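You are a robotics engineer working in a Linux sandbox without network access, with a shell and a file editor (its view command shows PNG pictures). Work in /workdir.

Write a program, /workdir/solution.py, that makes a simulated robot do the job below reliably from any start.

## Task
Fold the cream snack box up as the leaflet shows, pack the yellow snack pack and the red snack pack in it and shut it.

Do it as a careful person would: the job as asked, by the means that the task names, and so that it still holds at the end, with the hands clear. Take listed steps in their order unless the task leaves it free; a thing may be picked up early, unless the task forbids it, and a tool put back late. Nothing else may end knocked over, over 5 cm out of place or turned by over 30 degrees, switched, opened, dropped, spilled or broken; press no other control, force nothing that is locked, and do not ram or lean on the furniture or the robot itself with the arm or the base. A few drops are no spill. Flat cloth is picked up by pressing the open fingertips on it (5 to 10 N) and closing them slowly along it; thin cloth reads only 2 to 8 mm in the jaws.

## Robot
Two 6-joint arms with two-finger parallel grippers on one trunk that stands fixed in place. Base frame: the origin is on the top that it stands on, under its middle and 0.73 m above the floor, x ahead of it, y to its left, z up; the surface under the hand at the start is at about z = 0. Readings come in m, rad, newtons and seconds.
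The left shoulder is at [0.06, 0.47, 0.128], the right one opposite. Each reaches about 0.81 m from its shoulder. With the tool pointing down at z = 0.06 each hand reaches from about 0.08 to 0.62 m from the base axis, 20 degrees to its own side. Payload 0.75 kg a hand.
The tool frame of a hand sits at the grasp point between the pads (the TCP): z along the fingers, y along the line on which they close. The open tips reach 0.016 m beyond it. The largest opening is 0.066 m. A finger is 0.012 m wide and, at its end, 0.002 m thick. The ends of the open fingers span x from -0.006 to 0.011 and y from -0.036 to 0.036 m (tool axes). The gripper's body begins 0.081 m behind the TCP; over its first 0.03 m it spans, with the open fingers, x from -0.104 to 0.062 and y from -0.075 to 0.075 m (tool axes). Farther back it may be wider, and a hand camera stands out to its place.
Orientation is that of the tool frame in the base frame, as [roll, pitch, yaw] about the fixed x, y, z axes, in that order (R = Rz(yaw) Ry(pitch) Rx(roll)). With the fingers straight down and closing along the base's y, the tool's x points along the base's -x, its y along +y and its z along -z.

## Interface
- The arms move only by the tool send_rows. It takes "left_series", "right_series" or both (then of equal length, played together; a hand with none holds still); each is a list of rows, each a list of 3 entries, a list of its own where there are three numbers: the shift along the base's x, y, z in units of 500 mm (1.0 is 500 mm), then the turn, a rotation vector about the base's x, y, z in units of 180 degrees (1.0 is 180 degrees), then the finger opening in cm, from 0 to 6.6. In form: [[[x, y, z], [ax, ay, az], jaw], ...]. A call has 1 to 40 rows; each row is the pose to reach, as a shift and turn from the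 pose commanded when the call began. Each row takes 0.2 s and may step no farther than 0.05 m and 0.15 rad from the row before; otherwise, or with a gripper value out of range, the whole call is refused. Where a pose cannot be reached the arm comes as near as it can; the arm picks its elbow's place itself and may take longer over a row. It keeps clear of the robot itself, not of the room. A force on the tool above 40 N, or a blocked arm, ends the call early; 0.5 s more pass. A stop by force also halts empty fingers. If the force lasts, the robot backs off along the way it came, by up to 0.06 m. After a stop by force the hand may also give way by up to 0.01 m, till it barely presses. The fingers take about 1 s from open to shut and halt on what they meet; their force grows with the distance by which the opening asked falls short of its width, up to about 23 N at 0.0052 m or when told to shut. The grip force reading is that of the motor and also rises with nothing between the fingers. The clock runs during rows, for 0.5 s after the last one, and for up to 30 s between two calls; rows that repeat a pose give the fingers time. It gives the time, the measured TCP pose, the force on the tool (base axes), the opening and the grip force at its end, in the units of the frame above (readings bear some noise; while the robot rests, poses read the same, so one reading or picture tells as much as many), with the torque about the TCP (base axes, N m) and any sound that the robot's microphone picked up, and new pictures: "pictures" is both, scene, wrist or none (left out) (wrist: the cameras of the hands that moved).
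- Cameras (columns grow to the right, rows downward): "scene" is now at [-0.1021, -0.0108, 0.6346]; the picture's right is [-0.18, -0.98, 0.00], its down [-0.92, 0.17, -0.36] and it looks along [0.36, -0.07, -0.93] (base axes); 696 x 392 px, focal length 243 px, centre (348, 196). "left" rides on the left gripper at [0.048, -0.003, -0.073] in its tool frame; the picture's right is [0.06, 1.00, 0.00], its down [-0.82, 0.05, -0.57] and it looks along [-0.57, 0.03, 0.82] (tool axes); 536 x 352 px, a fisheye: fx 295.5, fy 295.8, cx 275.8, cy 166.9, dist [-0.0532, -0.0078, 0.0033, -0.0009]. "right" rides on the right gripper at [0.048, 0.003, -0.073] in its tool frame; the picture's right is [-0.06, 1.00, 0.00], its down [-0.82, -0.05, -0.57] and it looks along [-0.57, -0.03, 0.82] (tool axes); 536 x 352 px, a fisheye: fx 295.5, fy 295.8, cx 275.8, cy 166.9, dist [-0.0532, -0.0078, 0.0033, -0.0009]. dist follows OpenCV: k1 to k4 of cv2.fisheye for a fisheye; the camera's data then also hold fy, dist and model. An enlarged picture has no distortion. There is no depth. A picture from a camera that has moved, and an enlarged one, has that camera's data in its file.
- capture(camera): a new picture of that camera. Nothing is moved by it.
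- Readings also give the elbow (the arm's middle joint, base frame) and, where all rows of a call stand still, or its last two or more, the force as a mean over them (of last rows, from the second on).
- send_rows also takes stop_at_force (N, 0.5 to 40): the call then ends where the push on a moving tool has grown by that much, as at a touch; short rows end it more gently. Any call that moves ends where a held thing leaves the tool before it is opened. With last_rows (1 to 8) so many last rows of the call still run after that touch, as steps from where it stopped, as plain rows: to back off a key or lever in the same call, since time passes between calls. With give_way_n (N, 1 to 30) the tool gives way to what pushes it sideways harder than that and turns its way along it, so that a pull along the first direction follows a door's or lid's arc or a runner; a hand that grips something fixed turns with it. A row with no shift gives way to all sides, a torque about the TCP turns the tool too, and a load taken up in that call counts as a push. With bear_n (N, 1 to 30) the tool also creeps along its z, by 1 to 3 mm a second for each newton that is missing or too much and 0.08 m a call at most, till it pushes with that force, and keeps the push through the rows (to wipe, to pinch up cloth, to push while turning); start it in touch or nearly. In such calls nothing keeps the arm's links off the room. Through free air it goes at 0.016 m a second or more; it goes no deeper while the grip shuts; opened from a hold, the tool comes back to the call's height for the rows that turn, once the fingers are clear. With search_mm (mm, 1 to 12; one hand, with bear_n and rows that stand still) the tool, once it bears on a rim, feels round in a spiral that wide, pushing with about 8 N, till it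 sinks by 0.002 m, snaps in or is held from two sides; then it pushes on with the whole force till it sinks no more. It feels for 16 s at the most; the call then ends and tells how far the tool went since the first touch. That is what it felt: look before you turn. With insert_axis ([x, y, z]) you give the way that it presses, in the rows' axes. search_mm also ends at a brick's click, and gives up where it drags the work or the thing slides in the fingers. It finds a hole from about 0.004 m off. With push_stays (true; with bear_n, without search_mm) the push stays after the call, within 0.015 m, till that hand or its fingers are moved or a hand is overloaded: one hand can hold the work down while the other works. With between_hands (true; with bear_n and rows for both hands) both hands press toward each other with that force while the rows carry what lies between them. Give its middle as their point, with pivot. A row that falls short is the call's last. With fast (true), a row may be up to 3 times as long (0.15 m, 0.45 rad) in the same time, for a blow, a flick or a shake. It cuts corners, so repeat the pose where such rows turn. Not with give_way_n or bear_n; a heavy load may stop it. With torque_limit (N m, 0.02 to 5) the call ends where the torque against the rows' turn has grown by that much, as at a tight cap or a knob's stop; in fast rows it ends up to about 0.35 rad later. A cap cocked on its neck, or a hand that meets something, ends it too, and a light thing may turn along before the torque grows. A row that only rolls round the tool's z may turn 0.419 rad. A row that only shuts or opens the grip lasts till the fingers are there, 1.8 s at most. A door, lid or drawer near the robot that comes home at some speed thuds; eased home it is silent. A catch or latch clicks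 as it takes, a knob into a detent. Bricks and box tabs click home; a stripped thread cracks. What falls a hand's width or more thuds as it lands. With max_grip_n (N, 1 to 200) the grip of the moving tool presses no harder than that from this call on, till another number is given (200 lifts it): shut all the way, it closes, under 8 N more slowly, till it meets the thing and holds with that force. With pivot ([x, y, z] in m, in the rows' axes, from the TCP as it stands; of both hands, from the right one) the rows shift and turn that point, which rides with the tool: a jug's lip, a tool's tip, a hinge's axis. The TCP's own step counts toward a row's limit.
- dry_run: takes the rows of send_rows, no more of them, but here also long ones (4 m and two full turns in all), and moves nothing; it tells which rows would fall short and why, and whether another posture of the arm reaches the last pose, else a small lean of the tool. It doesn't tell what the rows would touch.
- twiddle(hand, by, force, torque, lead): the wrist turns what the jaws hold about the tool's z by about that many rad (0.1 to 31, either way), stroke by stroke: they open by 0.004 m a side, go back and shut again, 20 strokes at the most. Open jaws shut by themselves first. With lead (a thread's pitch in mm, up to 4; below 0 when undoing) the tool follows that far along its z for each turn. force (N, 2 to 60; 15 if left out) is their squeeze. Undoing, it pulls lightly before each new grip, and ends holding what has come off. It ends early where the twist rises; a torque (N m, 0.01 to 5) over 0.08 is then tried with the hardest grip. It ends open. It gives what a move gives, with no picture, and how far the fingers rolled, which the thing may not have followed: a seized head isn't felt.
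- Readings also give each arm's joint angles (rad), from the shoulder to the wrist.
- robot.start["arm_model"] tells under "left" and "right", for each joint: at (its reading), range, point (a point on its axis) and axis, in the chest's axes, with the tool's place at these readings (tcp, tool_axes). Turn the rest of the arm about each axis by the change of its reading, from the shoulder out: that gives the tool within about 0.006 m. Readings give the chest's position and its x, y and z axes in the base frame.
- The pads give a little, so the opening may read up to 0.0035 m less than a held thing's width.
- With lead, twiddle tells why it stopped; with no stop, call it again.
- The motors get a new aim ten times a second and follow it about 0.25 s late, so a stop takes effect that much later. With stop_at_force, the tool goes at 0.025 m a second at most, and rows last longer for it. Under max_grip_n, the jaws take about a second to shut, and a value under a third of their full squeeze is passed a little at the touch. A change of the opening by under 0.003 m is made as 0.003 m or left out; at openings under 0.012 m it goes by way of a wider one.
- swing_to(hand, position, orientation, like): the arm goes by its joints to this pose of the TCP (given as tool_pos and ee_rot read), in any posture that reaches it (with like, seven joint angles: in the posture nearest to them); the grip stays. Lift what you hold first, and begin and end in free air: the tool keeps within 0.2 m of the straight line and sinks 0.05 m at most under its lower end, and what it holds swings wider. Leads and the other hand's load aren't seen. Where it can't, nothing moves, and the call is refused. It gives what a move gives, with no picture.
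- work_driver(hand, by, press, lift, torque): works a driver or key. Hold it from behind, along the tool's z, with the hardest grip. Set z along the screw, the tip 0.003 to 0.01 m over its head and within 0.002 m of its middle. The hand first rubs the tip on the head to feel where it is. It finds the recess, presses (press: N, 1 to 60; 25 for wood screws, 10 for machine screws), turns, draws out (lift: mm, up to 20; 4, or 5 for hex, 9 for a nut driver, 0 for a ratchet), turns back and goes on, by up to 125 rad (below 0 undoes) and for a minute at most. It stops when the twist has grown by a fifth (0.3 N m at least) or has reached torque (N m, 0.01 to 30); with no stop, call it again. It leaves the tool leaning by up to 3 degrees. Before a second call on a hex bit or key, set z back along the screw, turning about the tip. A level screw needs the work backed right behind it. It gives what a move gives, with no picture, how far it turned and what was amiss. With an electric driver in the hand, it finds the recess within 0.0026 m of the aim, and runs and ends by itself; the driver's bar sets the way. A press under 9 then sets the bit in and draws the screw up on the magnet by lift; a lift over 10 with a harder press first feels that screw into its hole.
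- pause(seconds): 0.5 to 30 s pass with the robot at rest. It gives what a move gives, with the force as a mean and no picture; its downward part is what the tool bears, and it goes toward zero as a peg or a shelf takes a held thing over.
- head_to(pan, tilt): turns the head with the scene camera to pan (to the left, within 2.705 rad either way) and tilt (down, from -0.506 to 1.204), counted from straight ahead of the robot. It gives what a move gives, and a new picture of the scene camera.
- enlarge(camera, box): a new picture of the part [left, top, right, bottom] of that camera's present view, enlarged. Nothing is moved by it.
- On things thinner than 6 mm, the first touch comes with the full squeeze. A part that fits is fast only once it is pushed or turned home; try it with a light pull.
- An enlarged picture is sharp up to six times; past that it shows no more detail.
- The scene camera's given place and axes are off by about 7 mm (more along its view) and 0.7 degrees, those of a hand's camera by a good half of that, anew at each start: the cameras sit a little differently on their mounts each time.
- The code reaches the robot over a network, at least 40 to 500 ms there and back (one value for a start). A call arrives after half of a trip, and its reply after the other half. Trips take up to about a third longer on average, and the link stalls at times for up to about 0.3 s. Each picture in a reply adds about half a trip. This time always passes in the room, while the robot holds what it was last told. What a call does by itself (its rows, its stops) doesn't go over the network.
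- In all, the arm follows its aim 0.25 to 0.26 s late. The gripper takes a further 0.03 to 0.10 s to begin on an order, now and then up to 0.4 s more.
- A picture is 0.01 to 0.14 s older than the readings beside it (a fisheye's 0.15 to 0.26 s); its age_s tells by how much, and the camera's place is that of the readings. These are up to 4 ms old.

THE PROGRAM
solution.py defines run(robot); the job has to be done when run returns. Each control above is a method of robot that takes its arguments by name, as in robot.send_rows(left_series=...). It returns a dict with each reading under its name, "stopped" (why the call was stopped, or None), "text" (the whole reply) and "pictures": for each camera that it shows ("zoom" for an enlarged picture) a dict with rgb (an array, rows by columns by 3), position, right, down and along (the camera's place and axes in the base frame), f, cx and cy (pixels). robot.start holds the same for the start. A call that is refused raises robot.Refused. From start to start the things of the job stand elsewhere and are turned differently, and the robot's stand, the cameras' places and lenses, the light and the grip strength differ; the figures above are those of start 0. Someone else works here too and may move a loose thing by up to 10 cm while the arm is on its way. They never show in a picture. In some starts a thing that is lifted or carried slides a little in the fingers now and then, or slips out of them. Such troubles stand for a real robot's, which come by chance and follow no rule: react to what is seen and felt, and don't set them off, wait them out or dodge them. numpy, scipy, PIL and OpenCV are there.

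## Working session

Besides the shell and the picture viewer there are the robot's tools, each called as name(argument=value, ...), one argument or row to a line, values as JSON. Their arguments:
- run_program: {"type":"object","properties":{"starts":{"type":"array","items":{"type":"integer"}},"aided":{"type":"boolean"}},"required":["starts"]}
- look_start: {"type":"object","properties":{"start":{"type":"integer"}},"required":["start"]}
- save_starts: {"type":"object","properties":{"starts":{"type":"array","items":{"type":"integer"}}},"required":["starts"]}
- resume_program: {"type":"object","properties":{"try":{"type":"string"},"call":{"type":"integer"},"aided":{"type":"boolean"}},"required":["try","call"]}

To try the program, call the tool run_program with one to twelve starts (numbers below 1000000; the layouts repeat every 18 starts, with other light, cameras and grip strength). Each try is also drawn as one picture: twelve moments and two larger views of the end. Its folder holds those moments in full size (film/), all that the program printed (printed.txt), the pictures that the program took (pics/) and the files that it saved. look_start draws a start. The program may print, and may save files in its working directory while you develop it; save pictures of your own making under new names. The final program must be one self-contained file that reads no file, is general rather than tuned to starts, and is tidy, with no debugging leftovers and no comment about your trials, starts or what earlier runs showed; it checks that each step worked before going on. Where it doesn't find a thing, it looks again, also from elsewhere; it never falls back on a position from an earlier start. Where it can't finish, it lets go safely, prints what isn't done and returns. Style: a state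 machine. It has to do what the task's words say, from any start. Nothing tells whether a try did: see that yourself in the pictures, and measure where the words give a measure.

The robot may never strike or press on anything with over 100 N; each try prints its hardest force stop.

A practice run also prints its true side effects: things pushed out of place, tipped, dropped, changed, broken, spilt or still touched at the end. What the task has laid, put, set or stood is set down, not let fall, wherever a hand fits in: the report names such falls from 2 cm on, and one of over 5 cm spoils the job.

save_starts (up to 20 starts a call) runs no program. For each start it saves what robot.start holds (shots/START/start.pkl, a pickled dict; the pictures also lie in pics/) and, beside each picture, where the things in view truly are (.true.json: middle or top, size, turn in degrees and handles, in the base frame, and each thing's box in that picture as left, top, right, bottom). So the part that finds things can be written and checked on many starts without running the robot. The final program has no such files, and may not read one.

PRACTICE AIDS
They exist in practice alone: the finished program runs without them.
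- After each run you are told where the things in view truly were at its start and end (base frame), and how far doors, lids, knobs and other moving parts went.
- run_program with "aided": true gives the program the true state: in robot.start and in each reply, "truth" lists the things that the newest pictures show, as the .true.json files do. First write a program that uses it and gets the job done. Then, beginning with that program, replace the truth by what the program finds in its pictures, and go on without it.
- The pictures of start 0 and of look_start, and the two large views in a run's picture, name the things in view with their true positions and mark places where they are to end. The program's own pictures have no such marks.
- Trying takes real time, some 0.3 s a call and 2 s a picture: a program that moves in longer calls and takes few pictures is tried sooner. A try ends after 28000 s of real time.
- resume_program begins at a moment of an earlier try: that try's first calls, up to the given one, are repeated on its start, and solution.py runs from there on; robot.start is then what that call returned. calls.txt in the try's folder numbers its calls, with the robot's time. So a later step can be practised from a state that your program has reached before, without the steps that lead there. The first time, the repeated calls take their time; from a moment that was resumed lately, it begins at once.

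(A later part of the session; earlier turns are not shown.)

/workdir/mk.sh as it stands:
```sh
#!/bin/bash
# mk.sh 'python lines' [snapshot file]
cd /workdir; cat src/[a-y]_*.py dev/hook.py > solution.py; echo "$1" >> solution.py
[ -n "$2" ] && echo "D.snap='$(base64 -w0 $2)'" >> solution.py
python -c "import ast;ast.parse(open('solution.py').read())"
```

```bash
cd /workdir; export OMP_NUM_THREADS=1 OPENBLAS_NUM_THREADS=1
(timeout 560 python dev/smoke.py 13 > /tmp/o1.txt 2>&1 & timeout 560 python dev/smoke.py 4 > /tmp/o2.txt 2>&1; wait); tail -n 12 /tmp/o1.txt /tmp/o2.txt | cut -c1-600; cat cv.sh; cat dev/hook.py
```

```text
==> /tmp/o1.txt <==
[1.4>95,-214,-177] Rarr0.5 Ralr0.6 RaLSl0.3 RaRSr0.8 EaLBr0.3 [2.9>70,-189,-177] EaRBr0.2 EaLFl0.2 [6.2>70,-149,-252b70] EaRFl0.8 RaLS2r0.7 RaRS2l0.7 TiFr0.6 RaFl0.6 [3.0>145,-99,-201] RoFl0.3 [39.5>145,-149,-246] TiBl0.2 RaBr0.5 [12.0>145,-89,-201] TwLWr0.3 TwRWr0.4 CrRWr2.0 [9.0>145,-199,-291] CrLWr0.4 [3.9>145,-124,-246] TwPr0.1 Payl0.2 [12.0>169,-34,-186b20] Parl0.1 [5.8>184,90,-180] ShLr0.2 PrLl0.0 done sim 1301

==> /tmp/o2.txt <==
[26.8>120,-189,190] Rarr0.2 Ralr0.2 RaLSl0.2 RaRSr0.4 EaLBr0.2 [3.0>70,-159,190] EaRBr0.1 EaLFl0.2 [22.3>95,-164,130b70] EaRFl0.2 RaLS2r0.1 RaRS2r0.1 [23.7>95,-149,109] TiFr0.1 RaFl0.4 RoFl0.5 [7.5>169,-149,109] TiBl0.1 RaBr0.8 [12.0>169,-74,154] TwLWr0.1 TwRWr0.4 [2.0>134,-89,238b20] CrRWr0.2 [12.0>169,75,277] CrLWl0.2 [14.4>145,-89,217b20] TwPr0.1 Payl0.2 [12.0>145,-99,127b40] Parl0.2 ShLr0.5 PrLr0.0 done sim 1286
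#!/bin/bash
# compact view of a run's log
cat runs/$1/log.txt | grep -v "^[0-9]* *\(hooked\|raise\|tipped\|crimp\|seen\|over\|lowered\|astride\|tuck\)\|left the tool\|  cal \|^took\|click" | sed -E 's/ [lr]\[[-0-9 ]*\]//g; s/ @[-0-9,]*//; s/^[0-9]+ +//; s/^look //; s/ ?e-?[0-9]+,-?[0-9]+,-?[0-9.]+//; s/T[0-9]+\(80\) I[0-9]+\(99\)//; s/ side a little/Sl/; s/ side again/Sa/; s/Carry for /C>/; s/ 0\.[89][0-9] $//' | cut -c1-110| tr '\n' ';'; echo


# ---- dev hook: logs truth against estimates, keeps snapshots
import traceback as _tb, time as _t, pickle as _p, base64 as _b
np.set_printoptions(precision=1,suppress=True,linewidth=200)
LOG=open('log.txt','w');T0=_t.time()
def log(*a): print(*a,file=LOG,flush=True)
SHORT={'left side':'LS','right side':'RS','left front ear':'LF','right front ear':'RF','left back ear':'LB','right back ear':'RB','front wall':'F','wall top':'T','inner wall':'I','back wall':'B','lid':'L','lid flap':'P','left lid wing':'LW','right lid wing':'RW'}
class D: n=0;time={};T={};A={};fresh={};shown={};notes=();snap=None;until=None;gauge=None;job=None;quiet=False;steps=0
def _truth(r):
    for x in r.get('truth',[]):
        D.T[x['name']]=x
        if 'now' in x: D.A[x['name'][16:]]=D.fresh[x['name'][16:]]=x['now']
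_call=Rig.call
def _counted(s,name,**k):
    t=_t.time()
    try: r=_call(s,name,**k)
    except Retry: D.n+=1;raise
    D.time[name]=D.time.get(name,0)+_t.time()-t
    D.n+=1
    if name in('capture','enlarge','head_to'): _truth(r)
    if r.get('stopped'): log('!!',D.n,r['stopped'][:110],'<',*[f.name+str(f.lineno) for f in _tb.extract_stack()[-6:-2] if f.name not in('move','go','_snapped','work')])
    for l in r['text'].split('\n'):
        if 'click' in l or 'out of reach' in l or 'thud' in l: log('TEXT',D.n,l[:110])
    return r
Rig.call=_counted
def _peek(w):
    if D.T: w.rig.call('capture',camera='scene')
def _leave(s,*arms):
    s.lift_off(*arms)
    if arms and getattr(s,'expected',None): D.fresh={};_peek(s.world)
    s.park()
Hands.leave=_leave
def _state(w):
    b=D.T.get('cream snack box');o=[]
    for k in SHORT:
        e=w.box.angles[k];t=D.fresh.get(k);v=e if t is None else t
        if abs(v-D.shown.get(k,0))>1.5 or (t is not None and abs(e-t)>3.5):
            o.append(SHORT[k]+('%.0f?'%e if t is None else '%.0f'%t+('(%.0f)'%e if abs(e-t)>2 else '')));D.shown[k]=v
    o.append('@%d,%d,%d'%(*w.box.centre[:2]*1e3,np.degrees(wrap(w.box.yaw))))
    if b: o.append('e%d,%d,%.1f'%(*((w.box.centre-b['centre'])[:2]*1e3).round(),np.degrees(wrap(w.box.yaw-np.radians(b['yaw']))))+(' tilt%d'%b['tilt'] if b['tilt']>1 else ''))
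    return ' '.join(o)
_look=World.look;_fit=fit_box;FITS=[]
def fit_box(view,guess,loose,held=None):
    b=_fit(view,guess,loose,held);FITS[:]=[None]*len(FITS)+[(view,)];return b
def _logged(w,expected=None,*more,_look=lambda w,e:_look(w)):
    FITS.clear();t=_t.time();before=w.box;spots=dict(w.spots);expected=expected or dict(w.pending)
    try: _look(w,expected,*more)
    finally:
        t=_t.time()-t;n=D.n;v=FITS[-1][0]
        log(n,'  look',_state(w),'%.2f'%Outline(v,w.box).share(v)[0],'x%d'%len(FITS) if len(FITS)>2 else '',*['%s moved'%k for k in spots if w.spots[k] is not spots[k]])
        _p.dump(dict(pic={k:x for k,x in v.picture.items() if k!='rgb'},png=cv2.imencode('.png',v.rgb)[1],p=v.p,R=v.R,free=cv2.imencode('.png',v.free)[1],before=before.state(),expected=expected,est=w.box.state(),T=dict(D.T),fresh=dict(D.fresh),A=dict(D.A),t=t),open('look%04d.pkl'%n,'wb'));D.fresh={};FITS.clear()
World.look=_logged
_follow=World.follow
World.follow=lambda w,g,l:_logged(w,{k:g.angles[k] for k in l},g,l,_look=lambda w,e,g,l:_follow(w,g,l))
def _note(s,tag,a):
    if tag.split()[0] in D.notes or type(s).__name__ in D.notes:
        p=a.pose()[0];R=s.box.R.T;D.fresh={};x=''
        if D.T and getattr(s,'expected',None):
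            _peek(s.world);x=' '.join('%s%.0f'%(SHORT[k],D.fresh[k]) for k in s.expected if k in D.fresh)
        log(D.n,'   ',tag,a.side[0],R@(p-s.box.centre)*1e3,'e',R@(p-a.p)*1e3,'F',R@-a.felt(),'w%.0f'%(a.opening()*1e3),x)
Hands.note=_note
def _told(s,name,step,cost,parts,shift):
    nm=type(step).__name__+' '+SHORT.get(name,name)
    if shift: g=shift[0].goal;nm='%s for %s to %d,%d,%d%s'%(type(shift[0]).__name__,nm,*g.centre[:2]*1e3,np.degrees(wrap(g.yaw)),'b%d'%(np.linalg.norm(shift[0].bow)*1e3) if shift[0].bow.any() else '');parts=shift[1]
    log(D.n,nm,'%.1f'%cost,*['%s%s'%(p.arm.side[0],np.round(step.box.R.T@p.R[:,2]*10).astype(int)[:2]) for p in parts or []])
Job.told=_told
def _snap(j):
    w=j.world
    return dict(n=D.n,state=j.state,shifts=j.shifts,last=None,tries={(k[0].__name__,k[1]):v for k,v in j.tries.items()},box=w.box.state(),things=w.things,spots=w.spots,edges=w.edges,mount=w.mount,A=D.A,
      arms=[{k:v for k,v in vars(a).items() if k!='rig'} for a in j.rig.arms])
_work=Job.work
def _snapped(j):
    _p.dump(_snap(j),open('snap%04d.pkl'%D.n,'wb'));D.steps+=1
    if D.until and D.until(j): log('UNTIL');return 'done'
    return _work(j)
Job.work=_snapped
_sight=World.sight;_cal=calibrate;SI=[]
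def _sighted(w,arm):
    r=_sight(w,arm);SI.append((arm.side,r));_p.dump(SI,open('sights.pkl','wb'));return r
World.sight=_sighted
MISS={}
def calibrate(arm,sights):
    m=_cal(arm,sights);MISS[arm.side]=m;return m
_calib=Job.calibrate
def _calibrated(j):
    r=_calib(j)
    if r!='calibrate':
        for a in j.rig.arms: log('  cal',a.side[0],len(j.visited[a.side]),'off',np.degrees(a.offset),'shift',a.shift*1e3,'cam',a.mount[:3]*1e3,'miss',MISS[a.side].mean().round(1),MISS[a.side].max().round(1))
    return r
Job.calibrate=_calibrated
_survey=Job.survey
def _surveyed(j):
    r=_survey(j);w=j.world;o=[]
    for k,n in(('box leaflet','leaflet'),('small board','board'),('red snack pack','red'),('yellow snack pack','yellow')):
        c=w.spots[n]*[1,1,0] if n in w.spots else w.things[n][0][0] if n in w.things else None
        o.append(n[0]+(' none' if c is None else '%d,%d'%(*c[:2]*1e3,)+('e%d'%(np.linalg.norm((c-D.T[k]['centre'])[:2])*1e3) if k in D.T else '')))
    log(D.n,'survey',_state(w),*o,'edges',[round(e[1],2) for e in w.edges[1:]]);return r
Job.survey=_surveyed
_print=print
def print(*a,**k):
    if 'file' not in k: _print(D.n,'PRINT',*a,file=LOG,flush=True)
    _print(*a,**k)
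_init=Job.__init__
def _resumed(j,world):
    _init(j,world);D.job=j;_truth(j.rig.robot.start)
    if D.snap:
        s=_p.loads(_b.b64decode(D.snap));w=world;D.n=s['n'];D.A=s['A'];j.state=s['state'];j.shifts=s['shifts'];j.tries.update({(globals()[k[0]],k[1]):v for k,v in s['tries'].items()})
        w.box=Box.of(s['box']);w.things,w.spots,w.edges,w.mount=s['things'],s['spots'],s['edges'],s['mount'];D.shown=dict(w.box.angles)
        for a,v in zip(j.rig.arms,s['arms']): vars(a).update(v)
        w.look()
Job.__init__=_resumed
_run=run
def run(robot):
    try: _run(robot)
    finally:
        if D.job and D.T and D.job.world.box:
            log('END',D.job.state,' '.join('%s%.0f'%(SHORT[k],D.A[k]) for k in SHORT if k in D.A))
        log('took %.0fs, %d calls, clock %.0f'%(_t.time()-T0,D.n,D.job.rig.reply['clock']),{k:int(v) for k,v in D.time.items()})
```

```bash
cd /workdir; cat src/d_see.py
```

```text
# ---------------------------------------------------------------- pictures
# Pixels and directions in a picture are complex numbers: column + 1j * row.

DIRECTIONS = 12


class View:
    """A picture, the camera that took it, and the edges in it."""

    def __init__(self, picture, p=None, R=None):
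        self.picture, self.rgb = picture, np.ascontiguousarray(picture['rgb'])
        self.p, self.R = self.given(picture) if p is None else (p, R)
        self.free = np.ones(self.rgb.shape[:2], np.uint8)
        self.bare, self.shadows, self.fields = np.zeros(self.free.shape, np.float32), 0, {}

    def slopes(self):
        """For each direction of a normal, the squared slopes across a short stretch of edge, along it, and broadly across it."""
        light, steps, slopes = np.log(self.rgb + np.float32(25)), np.arange(-5., 6), []
        broad = cv2.GaussianBlur(light, (0, 0), 2.5)
        broad = np.gradient(broad, axis=1), np.gradient(broad, axis=0)
        for angle in np.arange(DIRECTIONS) * np.pi / DIRECTIONS:
            u = (steps + 1j * steps[:, None]) * np.exp(-1j * angle)
            bell = np.exp(-(u.real / .85) ** 2 / 2 - (u.imag / 2.2) ** 2 / 2)
            images = [cv2.filter2D(light, -1, np.float32(bell * v / (bell * v * v).sum())) for v in (u.real, u.imag)]
            images.append(cv2.addWeighted(broad[0], np.cos(angle), broad[1], np.sin(angle), 0))
            slopes.append([cv2.transform(image * image, np.ones((1, 3))) for image in images])
        return np.swapaxes(slopes, 0, 1)

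    def learn_card(self, box):
        """Mark what is clearly bluer than the card is here, and so cannot be card; from now on, pass over the soft edges of shadows."""
        self.shadows = 1
        light = np.log(cv2.GaussianBlur(self.rgb, (0, 0), 1) + np.float32(8))
        warmth, u = light[..., 0] - light[..., 2], self.project(np.array([box.at(x, y, 3) for x in range(-80, 81, 16) for y in range(-72, 73, 16)]))
        card = np.quantile(self.read(warmth, u), .35)
        self.bare = np.clip((card - .16 - cv2.dilate(warmth, np.ones((3, 3)))) / .08, 0, 1) * self.free

    @staticmethod
    def given(picture):
        axes = np.column_stack([picture[axis] for axis in ('right', 'down', 'along')])
        return np.array(picture['position'], float), matrix(rotvec(axes))

    def pose(self, mount):
        """The camera's pose once it is shifted and turned a little in its own axes."""
        return self.p + mount[..., :3] @ self.R.T, self.R @ matrix(mount[..., 3:])

    def project(self, points, mount=None):
        p, R = (self.p, self.R) if mount is None else self.pose(mount)
        d, lens = (points - p[..., None, :]) @ R, self.picture
        u = d[..., 0] + 1j * d[..., 1]
        if lens.get('model') == 'fisheye':
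            angle = np.minimum(np.arctan2(np.abs(u), d[..., 2]), 1.5)
            u = u / (np.abs(u) + 1e-12) * angle * np.polyval([*lens['dist'][::-1], 1], angle ** 2)
        else:
            u = u / np.maximum(d[..., 2], 1e-3)
        return u.real * lens['f'] + lens['cx'] - .5 + 1j * (u.imag * lens.get('fy', lens['f']) + lens['cy'] - .5)

    def pixel(self, point):
        """How long a pixel is at that point."""
        return np.linalg.norm(point - self.p) / self.picture['f']

    def normals(self, points, tangents):
        return 1j * np.exp(1j * np.angle(self.project(points + tangents * 1e-4) - self.project(points)))

    @staticmethod
    def read(image, u):
        flat = u.ravel()
        flat = np.r_[flat, np.zeros(-len(flat) % 1024)].reshape(-1, 1024)
        values = cv2.remap(image, np.float32(flat.real), np.float32(flat.imag), cv2.INTER_LINEAR)
        return values.reshape(flat.size, *image.shape[2:])[:u.size].reshape(u.shape + image.shape[2:])

    def edges(self, u, normals, blur=0., faint=.035):
        """How clearly an edge with this normal runs through each pixel: 1 at most, below 0 if it runs across."""
        if (blur, faint) not in self.fields:
            across, along, broad = self.slopes
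            fields = (np.maximum(across - broad * self.shadows, 0) - along) / (across + along + faint ** 2) * self.free
            fields = [cv2.GaussianBlur(field, (0, 0), blur) * np.float32(1 + .5 * blur * blur) ** .5 for field in fields] if blur else fields
            self.fields = dict(list(self.fields.items())[-3:])  # they are large, so only the latest are kept
            self.fields[blur, faint] = np.minimum(np.pad(fields, ((0, 0), (2, 2), (0, 0))), 1).reshape(-1, self.free.shape[1])
        rows, k = len(self.free), np.round(np.angle(normals) / np.pi * DIRECTIONS) % DIRECTIONS
        return self.read(self.fields[blur, faint], u.real + 1j * (np.clip(u.imag, -1, rows) + 2 + k * (rows + 4)))

    def hide(self, points):
        """Mark what the convex body round these points covers."""
        u = self.project(points[(points - self.p) @ self.R[:, 2] > .03])
        if len(u):
            cv2.fillConvexPoly(self.free, cv2.convexHull(np.int32(np.column_stack([u.real, u.imag]))), 0)

    def top(self, centre, reach, step):
        """The level plane through the centre as seen from above, rows along x; and its points."""
        steps = np.arange(-reach, reach, step)
        points = centre + steps[:, None, None] * X + steps[:, None] * Y
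        return self.read(self.rgb, self.project(points)), points


# ---------------------------------------------------------------- the box in a picture

PLACE_SPREAD = np.array([.01, .01, .05])
RANGES = {name: range(-50 if 'ear' in name else -24 if 'wing' in name else -4, {'front wall': 70, 'lid flap': 100}.get(name, 116), 2)
          for name in CREASES}
# What is scanned, in this order, if one of these panels is in doubt.
SCANS = ([({name: RANGES[name]}, [name]) for name in CREASES if name.endswith('side')]
         + [({'front wall': range(0, 70, 5), 'inner wall': range(-6, 100, 6)}, FRONT),
            ({'back wall': range(0, 94, 4), 'lid': range(-3, 99, 3)}, family('back wall'))]
         + [({name: RANGES[name]}, [name]) for name in CREASES if not name.endswith('side')])
FLAT_LOW, FLAT_HIGH = (np.array([pick(outline, 0) for *_, outline in PANELS.values()])[:, None] * MM for pick in (np.min, np.max))


class Outline:
    """The card's edges as a view would show them: where the face ends, and how wide the cut face or line is beside it."""

    def __init__(self, view, box):
        points, out, inner = box.rim()
        self.side = np.sign(((view.p - points) * inner).sum(-1))[..., None]
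        self.points, self.tangents = self.face(box), np.cross(inner, out)
        self.at, self.normals = view.project(self.points), view.normals(self.points, self.tangents)
        band = view.project(np.where(RIM_PRINT[:, None], self.points - out * FRAME_LINE, points - inner * self.side * CARD / 2)) - self.at
        self.band = self.normals * (band / self.normals).real * (RIM_PRINT | RIM_CUT & (((view.p - points) * out).sum(-1) > 0))
        R, t = box.moves()
        start, eye = ((p - t[..., None, :]) @ R - Z * CARD / 2 for p in (self.points[..., None, :, :], view.p))
        part = start[..., 2:] / (start[..., 2:] - eye[..., 2:] + 1e-12)
        hit = (start + (eye - start) * part)[..., :2]
        hidden = (((hit > FLAT_LOW) & (hit < FLAT_HIGH)).all(-1) & (part[..., 0] > .002) & (part[..., 0] < 1)).any(-2)
        bends = np.stack([box.yaw * 0] + [np.abs(box.angles[name]) for name in CREASES], -1)[..., RIM_PANEL]
        self.shown = ~hidden & (RIM_CUT | RIM_CREASE & (bends > 35) | RIM_PRINT & (self.side[..., 0] < 0))
        weight = np.float32(self.shown * view.read(view.free, self.at))
        self.weight = weight / np.maximum(self.crowd(weight, RIM_SPACING * MM / view.pixel(points.reshape(-1, 3).mean(0))), 1)
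        self.astray = view.read(view.bare, view.project(points - out * 3 * MM))

    def crowd(self, weight, spacing):
        """How many edges run through each point's place in the picture; together they count as one."""
        at = np.complex64(self.at)
        apart = (at[..., None, :] - at[..., None]) * np.complex64(self.normals.conj()[..., None])
        near = np.maximum(1 - np.abs(apart.real) / 3.5, 0) * np.maximum(1 - np.abs(apart.imag) / np.float32(2 * spacing), 0)
        return (near @ weight[..., None])[..., 0] / 2

    def face(self, box):
        points, out, inner = box.rim()
        return points + (inner * self.side - out * (self.side > 0) * RIM_CREASE[:, None]) * CARD / 2

    def clarity(self, view, blur=0.):
        return (view.edges(self.at, self.normals, blur) + view.edges(self.at + self.band, self.normals, blur)) / 2

    def score(self, view, blur=0.):
        """Edges that show count for this outline; those that fail to, and card where there is none, against it."""
        return (self.weight * (self.clarity(view, blur) - .22) - self.astray).sum(-1)

    def share(self, view, names=PANELS):
        """What part of these panels' edges shows where it should, and of how many points."""
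        weight = self.weight * np.isin(RIM_PANEL, [list(PANELS).index(name) for name in names])
        return weight @ (self.clarity(view) > .3) / max(weight.sum(), 1), weight.sum()

    def offsets(self, view, reach):
        """How far along its normal each point's edge was found, and how clearly."""
        steps = np.arange(-reach - 1, reach + 1.1, .5)
        u, normals = self.at[:, None] + self.normals[:, None] * steps, self.normals[:, None]
        profile = sum(np.sqrt(np.maximum(view.edges(v, normals, faint=.15), 0)) for v in (u, u + self.band[:, None])) / 2
        before, here, after = profile[:, :-2], profile[:, 1:-1], profile[:, 2:]
        peaks = (here > before) * (here >= after) * np.minimum(here, .45) * (1 - .5 * (steps[1:-1] / (reach + 1)) ** 2)
        pick = np.arange(len(u)), np.argmax(peaks + .1 * here * (peaks > 0), 1)
        a, b, c = before[pick], here[pick], after[pick]
        return steps[1:-1][pick[1]] + .25 * np.clip((a - c) / (a - 2 * b + c - 1e-9), -1, 1), np.clip(peaks[pick] / .15 - .7, 0, 1)


def refine(view, box, spread, reaches, expected=None):
    """Fit the box's state and then the camera's mount, as far as they have a spread, to the edges.

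    The view is moved by the fit. Returns the box and the information matrix of what was fitted.
    """
    free = np.flatnonzero(spread)
    spread, moved = spread[free], np.zeros(6)
    prior = np.r_[(expected or box).state(), moved][free]
    for reach in reaches:
        outline, state = Outline(view, box), np.r_[box.state(), np.zeros(6)]
        offsets, clear = outline.offsets(view, reach)
        trials = state + np.eye(len(state))[free] * 1e-5
        u = view.project(outline.face(Box.of(trials[:, :-6])), trials[:, -6:])
        J = ((u - outline.at) / outline.normals).real.T / 1e-5
        step, off = np.zeros(len(free)), np.r_[box.state(), moved][free] - prior
        for scale in np.geomspace(reach * .7, max(.5, reach * .12), 6):
            weights = outline.weight * clear / (1 + ((J @ step - offsets) / scale) ** 2) ** 2 / (2 * scale) ** 2
            pull = 1 / (spread ** 2 + (off + step) ** 2 / 4)
            information = J.T @ (J * weights[:, None]) + np.diag(pull)
            step = np.linalg.solve(information, J.T @ (weights * offsets) - pull * off)
        state[free] += step
        box, moved = Box.of(state[:-6]), moved + state[-6:]
        view.p, view.R = view.pose(state[-6:])
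    return box, information


def places(xs, ys, yaws):
    return np.stack(np.meshgrid(xs, ys, yaws), -1).reshape(-1, 3)


def around(place, step, n, arm):
    """A grid of places round one, in steps that move a point at that distance from it alike."""
    steps = np.arange(-n, n + 1) * step
    return place + places(steps, steps, steps / arm)


def search(view, points, tangents, candidates, step, keep):
    """The places, best first and with their scores, at which these edges of a rigid thing show; hidden ones count a little."""
    def scores(trials, blur):
        R = np.swapaxes(about(2, trials[:, 2]), 1, 2)
        at = points @ R + (trials * [1, 1, 0])[:, None]
        u = view.project(at)
        return (view.edges(u, view.normals(at, tangents @ R), round(blur / pixel, 1)) + .35 * (1 - view.read(view.free, u))).mean(1)

    pixel, arm = view.pixel(candidates.mean(0) * [1, 1, 0]), np.linalg.norm(points[:, :2], axis=1).mean()
    coarse, found = np.concatenate([scores(part, step * .6) for part in np.array_split(candidates, len(candidates) // 2000 + 1)]), []
    for _ in range(keep):
        place = candidates[np.argmax(coarse)]
        coarse[np.linalg.norm((candidates - place) * [1, 1, arm], axis=1) < 2.5 * step] = -1
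        for fine in step / 2, step / 4, step / 8:
            trials = around(place, fine, 2, arm)
            values = scores(trials, max(fine * .6, pixel / 2))
            place = trials[np.argmax(values)]
        found.append((values.max(), place))
    return sorted(found, key=lambda pair: -pair[0])


def search_box(view, box, candidates, step, keep=8):
    """The box in the best of these places, its creases as they are."""
    outline = Outline(view, box)
    pick = np.flatnonzero(outline.shown & (RIM_PRINT | (outline.points[:, 2] < .07)))
    pick = pick[::len(pick) // 110 + 1]
    found = search(view, (outline.points[pick] - box.centre) @ box.R, outline.tangents[pick] @ box.R, candidates, step, keep)
    return max((box.placed(*place) for _, place in found), key=lambda box: Outline(view, box).score(view, 1.))


def surprise(box, guess, loose):
    """How unlikely it is that the creases are so far from the guess; loose ones and the lid's hinges give readily."""
    return sum((2.5 if name in (*loose, *LID[:2]) else 6) * (np.hypot(1, (box.angles[name] - guess.angles[name]) / 20) - 1) for name in CREASES)


def scan(view, box, ranges, guess, loose):
    """The box with the angles, out of all these, that fit best; card doesn't go through the table."""
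    grid = np.array(list(itertools.product(*ranges.values())), float)
    states = np.tile(box.state(), (len(grid) + 1, 1))
    states[1:, [3 + CREASES.index(name) for name in ranges]] = grid
    scores = -surprise(Box.of(states), guess, loose)
    for part in np.array_split(np.arange(len(states)), len(states) // 6 + 1):
        outline = Outline(view, Box.of(states[part]))
        scores[part] += outline.score(view, 1.2 * len(ranges)) - 20 * (outline.points[..., 2].min(1) < -5 * MM)
    return Box.of(states[np.argmax(scores)])


def fit_box(view, guess, loose, held=None):
    """The box as the view shows it, and how well it fits. Loose creases, and panels that don't show as guessed, are searched for."""
    held = held or held_angles(guess)
    guess = guess.bent({name: 0. for name in CREASES if abs(guess.angles[name]) < 3} | held)
    box = search_box(view, guess, around(guess.state()[:3], 5 * MM, 4, .15), 5 * MM, 2)
    spread = [0. if name in held else 8. if name in loose else 2. if guess.angles[name] else .5 for name in CREASES]
    spread = np.r_[PLACE_SPREAD, spread, np.zeros(6)]
    box, _ = refine(view, box, spread, (6, 4, 3))
    for _ in range(3):
        before = box
        for ranges, panels in SCANS:
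            outline = Outline(view, box)
            unclear = any(share < .55 and points > 4 for share, points in (outline.share(view, [name]) for name in panels))
            if (unclear or set(ranges) & set(loose)) and not set(ranges) & set(held):
                box = scan(view, box, ranges, guess, loose)
        box, _ = refine(view, box, spread, (4, 3, 2))
        if np.abs(box.state() - before.state()).max() < 1.5:
            break
    return box, Outline(view, box).score(view) - surprise(box, guess, loose)
```

```bash
cd /workdir; cp -r src old/src_087; ./mk.sh "D.notes=('tipped','Pack','Shut','Roll')"
```

```text
(no output)
```

run_program(
  starts=[40,85,36,38,43,29],
  aided=true,
)

```text
start 40: the program ran to its end; ended at 2080 s after 925 calls; force stops 0; side effects: none; picture: runs/087_start40/film.png
truly, at the start (base frame, m): cream snack box middle [0.031, -0.185, 0.002], turned 145.0 degrees; yellow snack pack middle [0.014, 0.284, 0.02], turned -63.0 degrees; cream snack box inside top [0.03, -0.187, 0.003], turned 145.0 degrees; red snack pack middle [0.06, 0.202, 0.02], turned -59.0 degrees; cream snack box left side middle [0.129, -0.255, 0.002], turned to -0.0 degrees (shut 90.0, open 0.0); box leaflet middle [0.409, -0.081, 0.133], turned -87.0 degrees; cream snack box left back ear middle [0.065, -0.346, 0.002], turned to 0.0 degrees (shut 90.0, open 0.0); cream snack box left front ear middle [0.194, -0.163, 0.002], turned to -0.0 degrees (shut 90.0, open 0.0); cream snack box left lid wing middle [-0.008, -0.43, 0.002], turned to 0.0 degrees (shut 90.0, open 0.0)
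truly, at the end (base frame, m): cream snack box middle [0.178, -0.059, 0.002], turned 141.0 degrees; yellow snack pack middle [0.2, -0.094, 0.014], turned 141.0 degrees; cream snack box inside top [0.177, -0.06, 0.003], turned 141.0 degrees; red snack pack middle [0.141, -0.044, 0.014], turned -38.0 degrees
truly, parts that move: cream snack box left side turns from 90 (shut) to 0 (open) degrees: -0 at the start, -0 to 147.5 on the way, 89.4 at the end; cream snack box left back ear turns from 90 (shut) to 0 (open) degrees: 0 at the start, -31.4 to 146 on the way, 89.4 at the end; cream snack box left front ear turns from 90 (shut) to 0 (open) degrees: -0 at the start, -31.5 to 161.2 on the way, 89.6 at the end; cream snack box left lid wing turns from 90 (shut) to 0 (open) degrees: 0 at the start, 0 to 158.8 on the way, 91.5 at the end; cream snack box inner wall turns from 90 (shut) to 0 (open) degrees: -0 at the start, -0.2 to 110.9 on the way, 92.7 at the end; cream snack box wall top turns from 90 (shut) to 0 (open) degrees: -0 at the start, -0.2 to 97.5 on the way, 86.5 at the end; cream snack box front wall turns from 90 (shut) to 0 (open) degrees: -0 at the start, -0.1 to 90.6 on the way, 89.4 at the end; cream snack box right front ear turns from 90 (shut) to 0 (open) degrees: -0 at the start, -49.1 to 147.3 on the way, 89.6 at the end
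The box is folded, packed and shut.

start 85: the program ran to its end; ended at 1555 s after 650 calls; force stops 0; side effects: none; picture: runs/087_start85/film.png
truly, at the start (base frame, m): cream snack box middle [0.095, -0.253, 0.002], turned -168.0 degrees; yellow snack pack middle [0.159, 0.133, 0.02], turned 54.0 degrees; cream snack box inside top [0.095, -0.255, 0.003], turned -168.0 degrees; red snack pack middle [0.211, 0.211, 0.02], turned 58.0 degrees; box leaflet middle [0.381, -0.262, 0.133], turned -90.0 degrees; cream snack box left front ear middle [0.189, -0.119, 0.002], turned to -0.0 degrees (shut 90.0, open 0.0); cream snack box left lid wing middle [0.247, -0.449, 0.002], turned to 0.0 degrees (shut 90.0, open 0.0); small board middle [0.185, 0.172, 0.005], turned 56.0 degrees; cream snack box left back ear middle [0.234, -0.338, 0.002], turned to 0.0 degrees (shut 90.0, open 0.0); cream snack box left side middle [0.212, -0.229, 0.002], turned to 0.0 degrees (shut 90.0, open 0.0); cream snack box inner wall middle [0.06, -0.087, 0.002], turned to -0.0 degrees (shut 90.0, open 0.0); cream snack box wall top middle [0.066, -0.115, 0.002], turned to -0.0 degrees (shut 90.0, open 0.0); cream snack box front wall middle [0.072, -0.143, 0.002], turned to -0.0 degrees (shut 90.0, open 0.0); cream snack box lid middle [0.139, -0.468, 0.002], turned to 0.0 degrees (shut 90.0, open 0.0); cream snack box back wall middle [0.117, -0.363, 0.002], turned to -0.0 degrees (shut 90.0, open 0.0); cream snack box lid flap middle [0.16, -0.568, 0.002], turned to 0.0 degrees (shut 90.0, open 0.0)
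truly, at the end (base frame, m): cream snack box middle [0.168, -0.066, 0.002], turned 175.0 degrees; yellow snack pack middle [0.159, 0.133, 0.02], turned 54.0 degrees; cream snack box inside top [0.168, -0.067, 0.003], turned 175.0 degrees; red snack pack middle [0.211, 0.211, 0.02], turned 58.0 degrees; box leaflet middle [0.382, -0.262, 0.133], turned -90.0 degrees; cream snack box left lid wing middle [0.259, -0.295, 0.019], turned to 0.3 degrees (shut 90.0, open 0.0); cream snack box lid flap middle [0.141, -0.384, 0.031], turned to 0.0 degrees (shut 90.0, open 0.0); cream snack box lid middle [0.15, -0.283, 0.019], turned to -2.3 degrees (shut 90.0, open 0.0)
truly, parts that move: cream snack box left front ear turns from 90 (shut) to 0 (open) degrees: -0 at the start, -62.1 to 148.1 on the way, 89.6 at the end; cream snack box left lid wing turns from 90 (shut) to 0 (open) degrees: 0 at the start, 0 to 0.3 on the way, 0.3 at the end; cream snack box left back ear turns from 90 (shut) to 0 (open) degrees: 0 at the start, -62.1 to 151.1 on the way, 86.4 at the end; cream snack box left side turns from 90 (shut) to 0 (open) degrees: 0 at the start, 0 to 156 on the way, 89.9 at the end; cream snack box inner wall turns from 90 (shut) to 0 (open) degrees: -0 at the start, -0 to 110.6 on the way, 98.9 at the end; cream snack box wall top turns from 90 (shut) to 0 (open) degrees: -0 at the start, -0.1 to 97.5 on the way, 80.2 at the end; cream snack box front wall turns from 90 (shut) to 0 (open) degrees: -0 at the start, -0.1 to 90.6 on the way, 89.5 at the end; cream snack box lid turns from 90 (shut) to 0 (open) degrees: 0 at the start, -2.4 to 3.9 on the way, -2.3 at the end
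Stopped, as the hands cannot get at the box. Not done: raising the back wall; folding the wings in; folding the flap in; packing the snack packs; shutting the lid; seeing that the lid stays shut

start 36: the program ran to its end; ended at 1641 s after 701 calls; force stops 0; side effects: none; picture: runs/087_start36/film.png
truly, at the start (base frame, m): cream snack box middle [0.124, -0.226, 0.002], turned -169.0 degrees; yellow snack pack middle [0.212, 0.21, 0.02], turned -50.0 degrees; cream snack box inside top [0.124, -0.228, 0.003], turned -169.0 degrees; red snack pack middle [0.275, 0.14, 0.02], turned -46.0 degrees; cream snack box left front ear middle [0.219, -0.092, 0.002], turned to -0.0 degrees (shut 90.0, open 0.0); small board middle [0.244, 0.175, 0.005], turned -48.0 degrees; box leaflet middle [0.458, -0.204, 0.133], turned -92.0 degrees; cream snack box left back ear middle [0.263, -0.312, 0.002], turned to 0.0 degrees (shut 90.0, open 0.0); cream snack box left side middle [0.241, -0.203, 0.002], turned to 0.0 degrees (shut 90.0, open 0.0); cream snack box left lid wing middle [0.275, -0.423, 0.002], turned to 0.0 degrees (shut 90.0, open 0.0); cream snack box inner wall middle [0.09, -0.06, 0.002], turned to -0.0 degrees (shut 90.0, open 0.0); cream snack box wall top middle [0.096, -0.088, 0.002], turned to -0.0 degrees (shut 90.0, open 0.0); cream snack box back wall middle [0.146, -0.336, 0.002], turned to -0.0 degrees (shut 90.0, open 0.0); cream snack box front wall middle [0.102, -0.116, 0.002], turned to -0.0 degrees (shut 90.0, open 0.0); cream snack box lid middle [0.168, -0.441, 0.002], turned to 0.0 degrees (shut 90.0, open 0.0); cream snack box lid flap middle [0.188, -0.542, 0.002], turned to 0.0 degrees (shut 90.0, open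 0.0)
truly, at the end (base frame, m): cream snack box middle [0.141, -0.182, 0.002], turned -37.0 degrees; red snack pack middle [0.177, -0.196, 0.014], turned -38.0 degrees; box leaflet middle [0.458, -0.204, 0.133], turned -92.0 degrees; cream snack box right side middle [0.216, -0.24, 0.027], turned to 89.5 degrees (shut 90.0, open 0.0); cream snack box right lid wing middle [0.214, -0.233, 0.032], turned to 93.6 degrees (shut 90.0, open 0.0); cream snack box right front ear middle [0.142, -0.288, 0.027], turned to 89.6 degrees (shut 90.0, open 0.0)
truly, parts that move: cream snack box left front ear turns from 90 (shut) to 0 (open) degrees: -0 at the start, -41.3 to 164.1 on the way, 89.6 at the end; cream snack box left back ear turns from 90 (shut) to 0 (open) degrees: 0 at the start, -41.3 to 149.4 on the way, 89.5 at the end; cream snack box left side turns from 90 (shut) to 0 (open) degrees: 0 at the start, 0 to 149.8 on the way, 90.9 at the end; cream snack box left lid wing turns from 90 (shut) to 0 (open) degrees: 0 at the start, 0 to 159.7 on the way, 93.3 at the end; cream snack box inner wall turns from 90 (shut) to 0 (open) degrees: -0 at the start, -0 to 111.7 on the way, 86.3 at the end; cream snack box wall top turns from 90 (shut) to 0 (open) degrees: -0 at the start, -0 to 97.7 on the way, 92.9 at the end; cream snack box back wall turns from 90 (shut) to 0 (open) degrees: -0 at the start, -2 to 90.5 on the way, 87.6 at the end; cream snack box front wall turns from 90 (shut) to 0 (open) degrees: -0 at the start, -0.1 to 90.7 on the way, 89.5 at the end
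The box is folded, packed and shut.

start 38: the program ran to its end; ended at 1829 s after 848 calls; force stops 0; side effects: none; picture: runs/087_start38/film.png
truly, at the start (base frame, m): cream snack box middle [0.084, -0.192, 0.002], turned 161.0 degrees; yellow snack pack middle [0.235, 0.097, 0.02], turned 79.0 degrees; cream snack box inside top [0.084, -0.194, 0.003], turned 161.0 degrees; red snack pack middle [0.25, 0.19, 0.02], turned 83.0 degrees; cream snack box left front ear middle [0.234, -0.125, 0.002], turned to -0.0 degrees (shut 90.0, open 0.0); small board middle [0.243, 0.143, 0.005], turned 81.0 degrees; cream snack box inner wall middle [0.14, -0.032, 0.002], turned to -0.0 degrees (shut 90.0, open 0.0); cream snack box wall top middle [0.131, -0.059, 0.002], turned to -0.0 degrees (shut 90.0, open 0.0); cream snack box front wall middle [0.121, -0.086, 0.002], turned to -0.0 degrees (shut 90.0, open 0.0); box leaflet middle [0.442, -0.215, 0.133], turned -98.0 degrees; cream snack box left side middle [0.198, -0.231, 0.002], turned to 0.0 degrees (shut 90.0, open 0.0); cream snack box left back ear middle [0.161, -0.337, 0.002], turned to 0.0 degrees (shut 90.0, open 0.0); cream snack box right front ear middle [0.008, -0.047, 0.002], turned to -0.0 degrees (shut 90.0, open 0.0); cream snack box left lid wing middle [0.115, -0.438, 0.002], turned to 0.0 degrees (shut 90.0, open 0.0); cream snack box back wall middle [0.048, -0.298, 0.002], turned to -0.0 degrees (shut 90.0, open 0.0); cream snack box right side middle [-0.029, -0.153, 0.002], turned to 0.0 degrees (shut 90.0, open 0.0)
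truly, at the end (base frame, m): cream snack box middle [0.143, -0.142, 0.002], turned -40.0 degrees; yellow snack pack middle [0.12, -0.109, 0.014], turned 141.0 degrees; red snack pack middle [0.176, -0.157, 0.014], turned 141.0 degrees; box leaflet middle [0.442, -0.215, 0.133], turned -98.0 degrees; cream snack box right side middle [0.215, -0.202, 0.027], turned to 89.6 degrees (shut 90.0, open 0.0); cream snack box right lid wing middle [0.213, -0.196, 0.032], turned to 92.7 degrees (shut 90.0, open 0.0); cream snack box right front ear middle [0.139, -0.248, 0.027], turned to 89.6 degrees (shut 90.0, open 0.0)
truly, parts that move: cream snack box left front ear turns from 90 (shut) to 0 (open) degrees: -0 at the start, -42.9 to 161.9 on the way, 89.6 at the end; cream snack box inner wall turns from 90 (shut) to 0 (open) degrees: -0 at the start, -0 to 110 on the way, 86.2 at the end; cream snack box wall top turns from 90 (shut) to 0 (open) degrees: -0 at the start, -0 to 97.6 on the way, 93 at the end; cream snack box front wall turns from 90 (shut) to 0 (open) degrees: -0 at the start, -0.1 to 90.6 on the way, 89.5 at the end; cream snack box left side turns from 90 (shut) to 0 (open) degrees: 0 at the start, 0 to 150.2 on the way, 91.1 at the end; cream snack box left back ear turns from 90 (shut) to 0 (open) degrees: 0 at the start, -42.9 to 148.7 on the way, 89.5 at the end; cream snack box right front ear turns from 90 (shut) to 0 (open) degrees: -0 at the start, -43.6 to 148.3 on the way, 89.6 at the end; cream snack box left lid wing turns from 90 (shut) to 0 (open) degrees: 0 at the start, 0 to 156.7 on the way, 91 at the end
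The box is folded, packed and shut.

start 43: the program ran to its end; ended at 1849 s after 790 calls; force stops 0; side effects: none; picture: runs/087_start43/film.png
truly, at the start (base frame, m): cream snack box middle [0.131, -0.195, 0.002], turned -175.0 degrees; yellow snack pack middle [0.212, 0.219, 0.02], turned 175.0 degrees; cream snack box inside top [0.131, -0.197, 0.003], turned -175.0 degrees; red snack pack middle [0.118, 0.223, 0.02], turned 179.0 degrees; box leaflet middle [0.456, -0.144, 0.133], turned -87.0 degrees; cream snack box left side middle [0.25, -0.184, 0.002], turned to 0.0 degrees (shut 90.0, open 0.0); cream snack box left back ear middle [0.261, -0.295, 0.002], turned to 0.0 degrees (shut 90.0, open 0.0); cream snack box left front ear middle [0.24, -0.072, 0.002], turned to -0.0 degrees (shut 90.0, open 0.0); cream snack box left lid wing middle [0.261, -0.407, 0.002], turned to 0.0 degrees (shut 90.0, open 0.0); cream snack box back wall middle [0.142, -0.307, 0.002], turned to -0.0 degrees (shut 90.0, open 0.0); cream snack box inner wall middle [0.116, -0.026, 0.002], turned to -0.0 degrees (shut 90.0, open 0.0); small board middle [0.165, 0.221, 0.005], turned 177.0 degrees; cream snack box wall top middle [0.118, -0.055, 0.002], turned to -0.0 degrees (shut 90.0, open 0.0); cream snack box front wall middle [0.121, -0.083, 0.002], turned to -0.0 degrees (shut 90.0, open 0.0); cream snack box lid middle [0.152, -0.413, 0.002], turned to 0.0 degrees (shut 90.0, open 0.0); cream snack box right side middle [0.012, -0.206, 0.002], turned to 0.0 degrees (shut 90.0, open 0.0)
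truly, at the end (base frame, m): yellow snack pack middle [0.142, -0.117, 0.014], turned -37.0 degrees; cream snack box inside top [0.163, -0.146, 0.003], turned -36.0 degrees; red snack pack middle [0.2, -0.158, 0.014], turned -37.0 degrees; box leaflet middle [0.456, -0.144, 0.133], turned -87.0 degrees; cream snack box right side middle [0.238, -0.204, 0.027], turned to 89.8 degrees (shut 90.0, open 0.0); cream snack box right lid wing middle [0.236, -0.197, 0.031], turned to 93.3 degrees (shut 90.0, open 0.0); cream snack box right front ear middle [0.165, -0.253, 0.027], turned to 89.6 degrees (shut 90.0, open 0.0)
truly, parts that move: cream snack box left side turns from 90 (shut) to 0 (open) degrees: 0 at the start, 0 to 149.5 on the way, 91.1 at the end; cream snack box left back ear turns from 90 (shut) to 0 (open) degrees: 0 at the start, -40 to 151.5 on the way, 89.5 at the end; cream snack box left front ear turns from 90 (shut) to 0 (open) degrees: -0 at the start, -40.1 to 151.7 on the way, 89.6 at the end; cream snack box left lid wing turns from 90 (shut) to 0 (open) degrees: 0 at the start, 0 to 159.6 on the way, 92.5 at the end; cream snack box back wall turns from 90 (shut) to 0 (open) degrees: -0 at the start, -2 to 90.5 on the way, 87.6 at the end; cream snack box inner wall turns from 90 (shut) to 0 (open) degrees: -0 at the start, -0 to 110.1 on the way, 84.4 at the end; cream snack box wall top turns from 90 (shut) to 0 (open) degrees: -0 at the start, -0 to 97.4 on the way, 94.8 at the end; cream snack box front wall turns from 90 (shut) to 0 (open) degrees: -0 at the start, -0.1 to 90.5 on the way, 89.5 at the end
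While raising the back wall: a pose was out of reach
While packing the snack packs: the red snack pack is not where it was
The box is folded, packed and shut.

start 29: the program ran to its end; ended at 1842 s after 762 calls; force stops 0; side effects: none; picture: runs/087_start29/film.png
truly, at the start (base frame, m): cream snack box middle [0.09, -0.181, 0.002], turned 164.0 degrees; yellow snack pack middle [0.193, 0.211, 0.02], turned -93.0 degrees; cream snack box inside top [0.09, -0.183, 0.003], turned 164.0 degrees; red snack pack middle [0.191, 0.117, 0.02], turned -89.0 degrees; cream snack box left front ear middle [0.235, -0.104, 0.002], turned to -0.0 degrees (shut 90.0, open 0.0); cream snack box inner wall middle [0.135, -0.018, 0.002], turned to -0.0 degrees (shut 90.0, open 0.0); cream snack box wall top middle [0.128, -0.045, 0.002], turned to -0.0 degrees (shut 90.0, open 0.0); small board middle [0.192, 0.164, 0.005], turned -91.0 degrees; cream snack box front wall middle [0.12, -0.073, 0.002], turned to -0.0 degrees (shut 90.0, open 0.0); box leaflet middle [0.474, -0.171, 0.133], turned -95.0 degrees; cream snack box left side middle [0.205, -0.213, 0.002], turned to 0.0 degrees (shut 90.0, open 0.0); cream snack box left back ear middle [0.175, -0.321, 0.002], turned to 0.0 degrees (shut 90.0, open 0.0); cream snack box right front ear middle [0.005, -0.041, 0.002], turned to -0.0 degrees (shut 90.0, open 0.0); cream snack box left lid wing middle [0.136, -0.425, 0.002], turned to 0.0 degrees (shut 90.0, open 0.0); cream snack box right side middle [-0.025, -0.149, 0.002], turned to 0.0 degrees (shut 90.0, open 0.0); cream snack box back wall middle [0.06, -0.289, 0.002], turned to -0.0 degrees (shut 90.0, open 0.0)
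truly, at the end (base frame, m): cream snack box middle [0.156, -0.151, 0.002], turned -40.0 degrees; yellow snack pack middle [0.138, -0.117, 0.014], turned 137.0 degrees; cream snack box inside top [0.157, -0.15, 0.003], turned -40.0 degrees; red snack pack middle [0.187, -0.163, 0.014], turned -40.0 degrees; box leaflet middle [0.474, -0.171, 0.133], turned -95.0 degrees; cream snack box right side middle [0.227, -0.212, 0.027], turned to 90.2 degrees (shut 90.0, open 0.0); cream snack box right lid wing middle [0.226, -0.206, 0.032], turned to 91.2 degrees (shut 90.0, open 0.0); cream snack box right front ear middle [0.151, -0.256, 0.027], turned to 89.6 degrees (shut 90.0, open 0.0)
truly, parts that move: cream snack box left front ear turns from 90 (shut) to 0 (open) degrees: -0 at the start, -37.5 to 153.9 on the way, 89.6 at the end; cream snack box inner wall turns from 90 (shut) to 0 (open) degrees: -0 at the start, -0 to 112.6 on the way, 84.5 at the end; cream snack box wall top turns from 90 (shut) to 0 (open) degrees: -0 at the start, -0 to 97.2 on the way, 94.7 at the end; cream snack box front wall turns from 90 (shut) to 0 (open) degrees: -0 at the start, -0.1 to 90.7 on the way, 89.5 at the end; cream snack box left side turns from 90 (shut) to 0 (open) degrees: 0 at the start, 0 to 148.8 on the way, 90.9 at the end; cream snack box left back ear turns from 90 (shut) to 0 (open) degrees: 0 at the start, -37.5 to 148.3 on the way, 89.5 at the end; cream snack box right front ear turns from 90 (shut) to 0 (open) degrees: -0 at the start, -44.1 to 167.9 on the way, 89.6 at the end; cream snack box left lid wing turns from 90 (shut) to 0 (open) degrees: 0 at the start, 0 to 158.4 on the way, 93 at the end
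While folding the wings in: a pose was out of reach
The box is folded, packed and shut.
```

```bash
cd /workdir; ./cv.sh 087_start85; echo; grep -h END runs/087_*/log.txt; tail -n 14 runs/087_start85/log.txt; ls runs/087_start85 | grep snap | tail -n 5
```

```text
survey l377,-255e6 b179,177e7 r207,216e6 y154,138e7 edges [];;Drag for Raise leftSl to 80,-184,-173 1.2;;Raise leftSl 0.3;LS4;Raise leftSl 0.2;LS7;Raise LS 0.2;LS93 LF-34 LB-34;C>Raise rightSl to 105,-209,-177 6.4;;Raise rightSl 0.2;;Raise rightSl 0.7;RS13;Raise RS 0.7;RS89 RF-19 RB-15;C>Ear LB to 95,-209,-174 1.7;;Ear LB 0.3;LS84(87) LB87(85);C>Ear RB to 60,-164,-174 4.8;LS84(88);Ear RB 0.1;LS88 RS81(88) RB86(83);Ear RB 0.2;RS77 RB90;Ear LF 0.2;LS76 LF86;C>Ear RF to 85,-214,-174 21.0;;Ear RF 1.4;RS75 RF90;Raise leftSa 0.1;LS92;Raise rightSa 0.3;RS89;C>Tip F to 60,-164,101 50.7;;Tip F 0.1;F12(14);Raise F 0.5;LS90 F49;C>Roll F to 145,-89,155 12.0;;Roll F 0.3;roll l [  1.7 -77.1  16.2] e [ 1.7 -1.3 -7.4] F [-0.4  2.3 -4.8] w37 F90 T98 I59 LS90 LF90 RS90 RF91;eased l [ -0.2 -73.7  25.9] e [-0.2  0.2  1.5] F [-2.5  4.7 -4.2] w37 F90 T96 I50 LS90 LF90 RS90 RF90;pinch l [ -0.6 -79.2  27. ] e [-0.5 -5.4  2.6] F [-6.6 13.9 -7.1] w25 F91 T87 I74 LS90 LF92 RS90 RF92;rocked l [ -0.8 -83.3  29.6] e [-0.1 -1.2 -0.9] F [-3.3  4.4 -9.8] w11 F90 T69 I110 LS90 LF91 RS89 RF91;rocked l [ -0.7 -84.4  28.1] e [ 0.3 -1.4 -1.1] F [-4.2  6.3 -9.1] w12 F90 T80 I100 LS90 LF90 RS89 RF90;LF90 F90 T80 I99;C>Tip B to 145,-139,115 21.1;;Tip B 0.2;B12(4) L-1(45) LW0(-24) RW0(-12) 0.70 x4;Raise B 0.3;B12(8) L-1(41) LW-25? RW-16? 0.68 x4;Raise B 0.9;L-1(39) 0.70 x4;Raise B 0.9;L-1(53) P22? LW-27? RW0(-22) 0.72 x4;C>Raise B to 145,-99,160 1.3;LW0(-11) RW-22?;C>Raise B to 169,-49,154b20 37.1;B9(12) L-3? P38? LW0(-8) RW-21?;C>Raise B to 159,-59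,175 5.4;P0 RW-1?;Tip B 13.6;PRINT Stopped, as the hands cannot get at the box. Not done: raising the back wall; folding the wings in; fold;END back LS90 RS89 LF90 RF90 LB86 RB89 F90 T80 I99 B9 L-2 P0 LW0 RW0;

END done LS91 RS90 LF90 RF90 LB90 RB89 F90 T95 I84 B88 L93 P87 LW93 RW91
END done LS91 RS90 LF90 RF90 LB90 RB89 F90 T93 I86 B88 L93 P87 LW93 RW94
END done LS91 RS90 LF90 RF90 LB90 RB89 F90 T93 I86 B88 L93 P87 LW91 RW93
END done LS89 RS91 LF90 RF90 LB89 RB90 F89 T86 I93 B88 L94 P86 LW92 RW91
END done LS91 RS90 LF90 RF90 LB90 RB89 F90 T95 I84 B88 L94 P86 LW92 RW93
END back LS90 RS89 LF90 RF90 LB86 RB89 F90 T80 I99 B9 L-2 P0 LW0 RW0
569 Raise B 0.9 r[ 3 -4] l[-3  5]
590   look L-1(39) @143,-141,115 e-4,6,0.1 0.70 x4
590 Raise B 0.9 r[ 0 -4] l[-3  5]
609   look L-1(53) P22? LW-27? RW0(-22) @143,-140,115 e-5,6,-0.5 0.72 x4
609 Carry for Raise B to 145,-99,160 1.3 r[0 0]
621   look LW0(-11) RW-22? @144,-98,160 e-4,6,0.2 0.82 
621 Carry for Raise B to 169,-49,154b20 37.1 r[0 0]
636   look B9(12) L-3? P38? LW0(-8) RW-21? @168,-48,154 e-6,6,0.5 0.81 
636 Carry for Raise B to 159,-59,175 5.4 l[0 0]
650   look P0 RW-1? @163,-59,175 e-4,6,0.2 0.87 
650 Tip B 13.6
650 PRINT Stopped, as the hands cannot get at the box. Not done: raising the back wall; folding the wings in; folding the flap in; packing the snack packs; shutting the lid; seeing that the lid stays shut
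END back LS90 RS89 LF90 RF90 LB86 RB89 F90 T80 I99 B9 L-2 P0 LW0 RW0
took 1514s, 650 calls, clock 1554 {'send_rows': 991, 'swing_to': 1, 'head_to': 3, 'enlarge': 54, 'capture': 87, 'pause': 108}
snap0590.pkl
snap0609.pkl
snap0621.pkl
snap0636.pkl
snap0650.pkl
```

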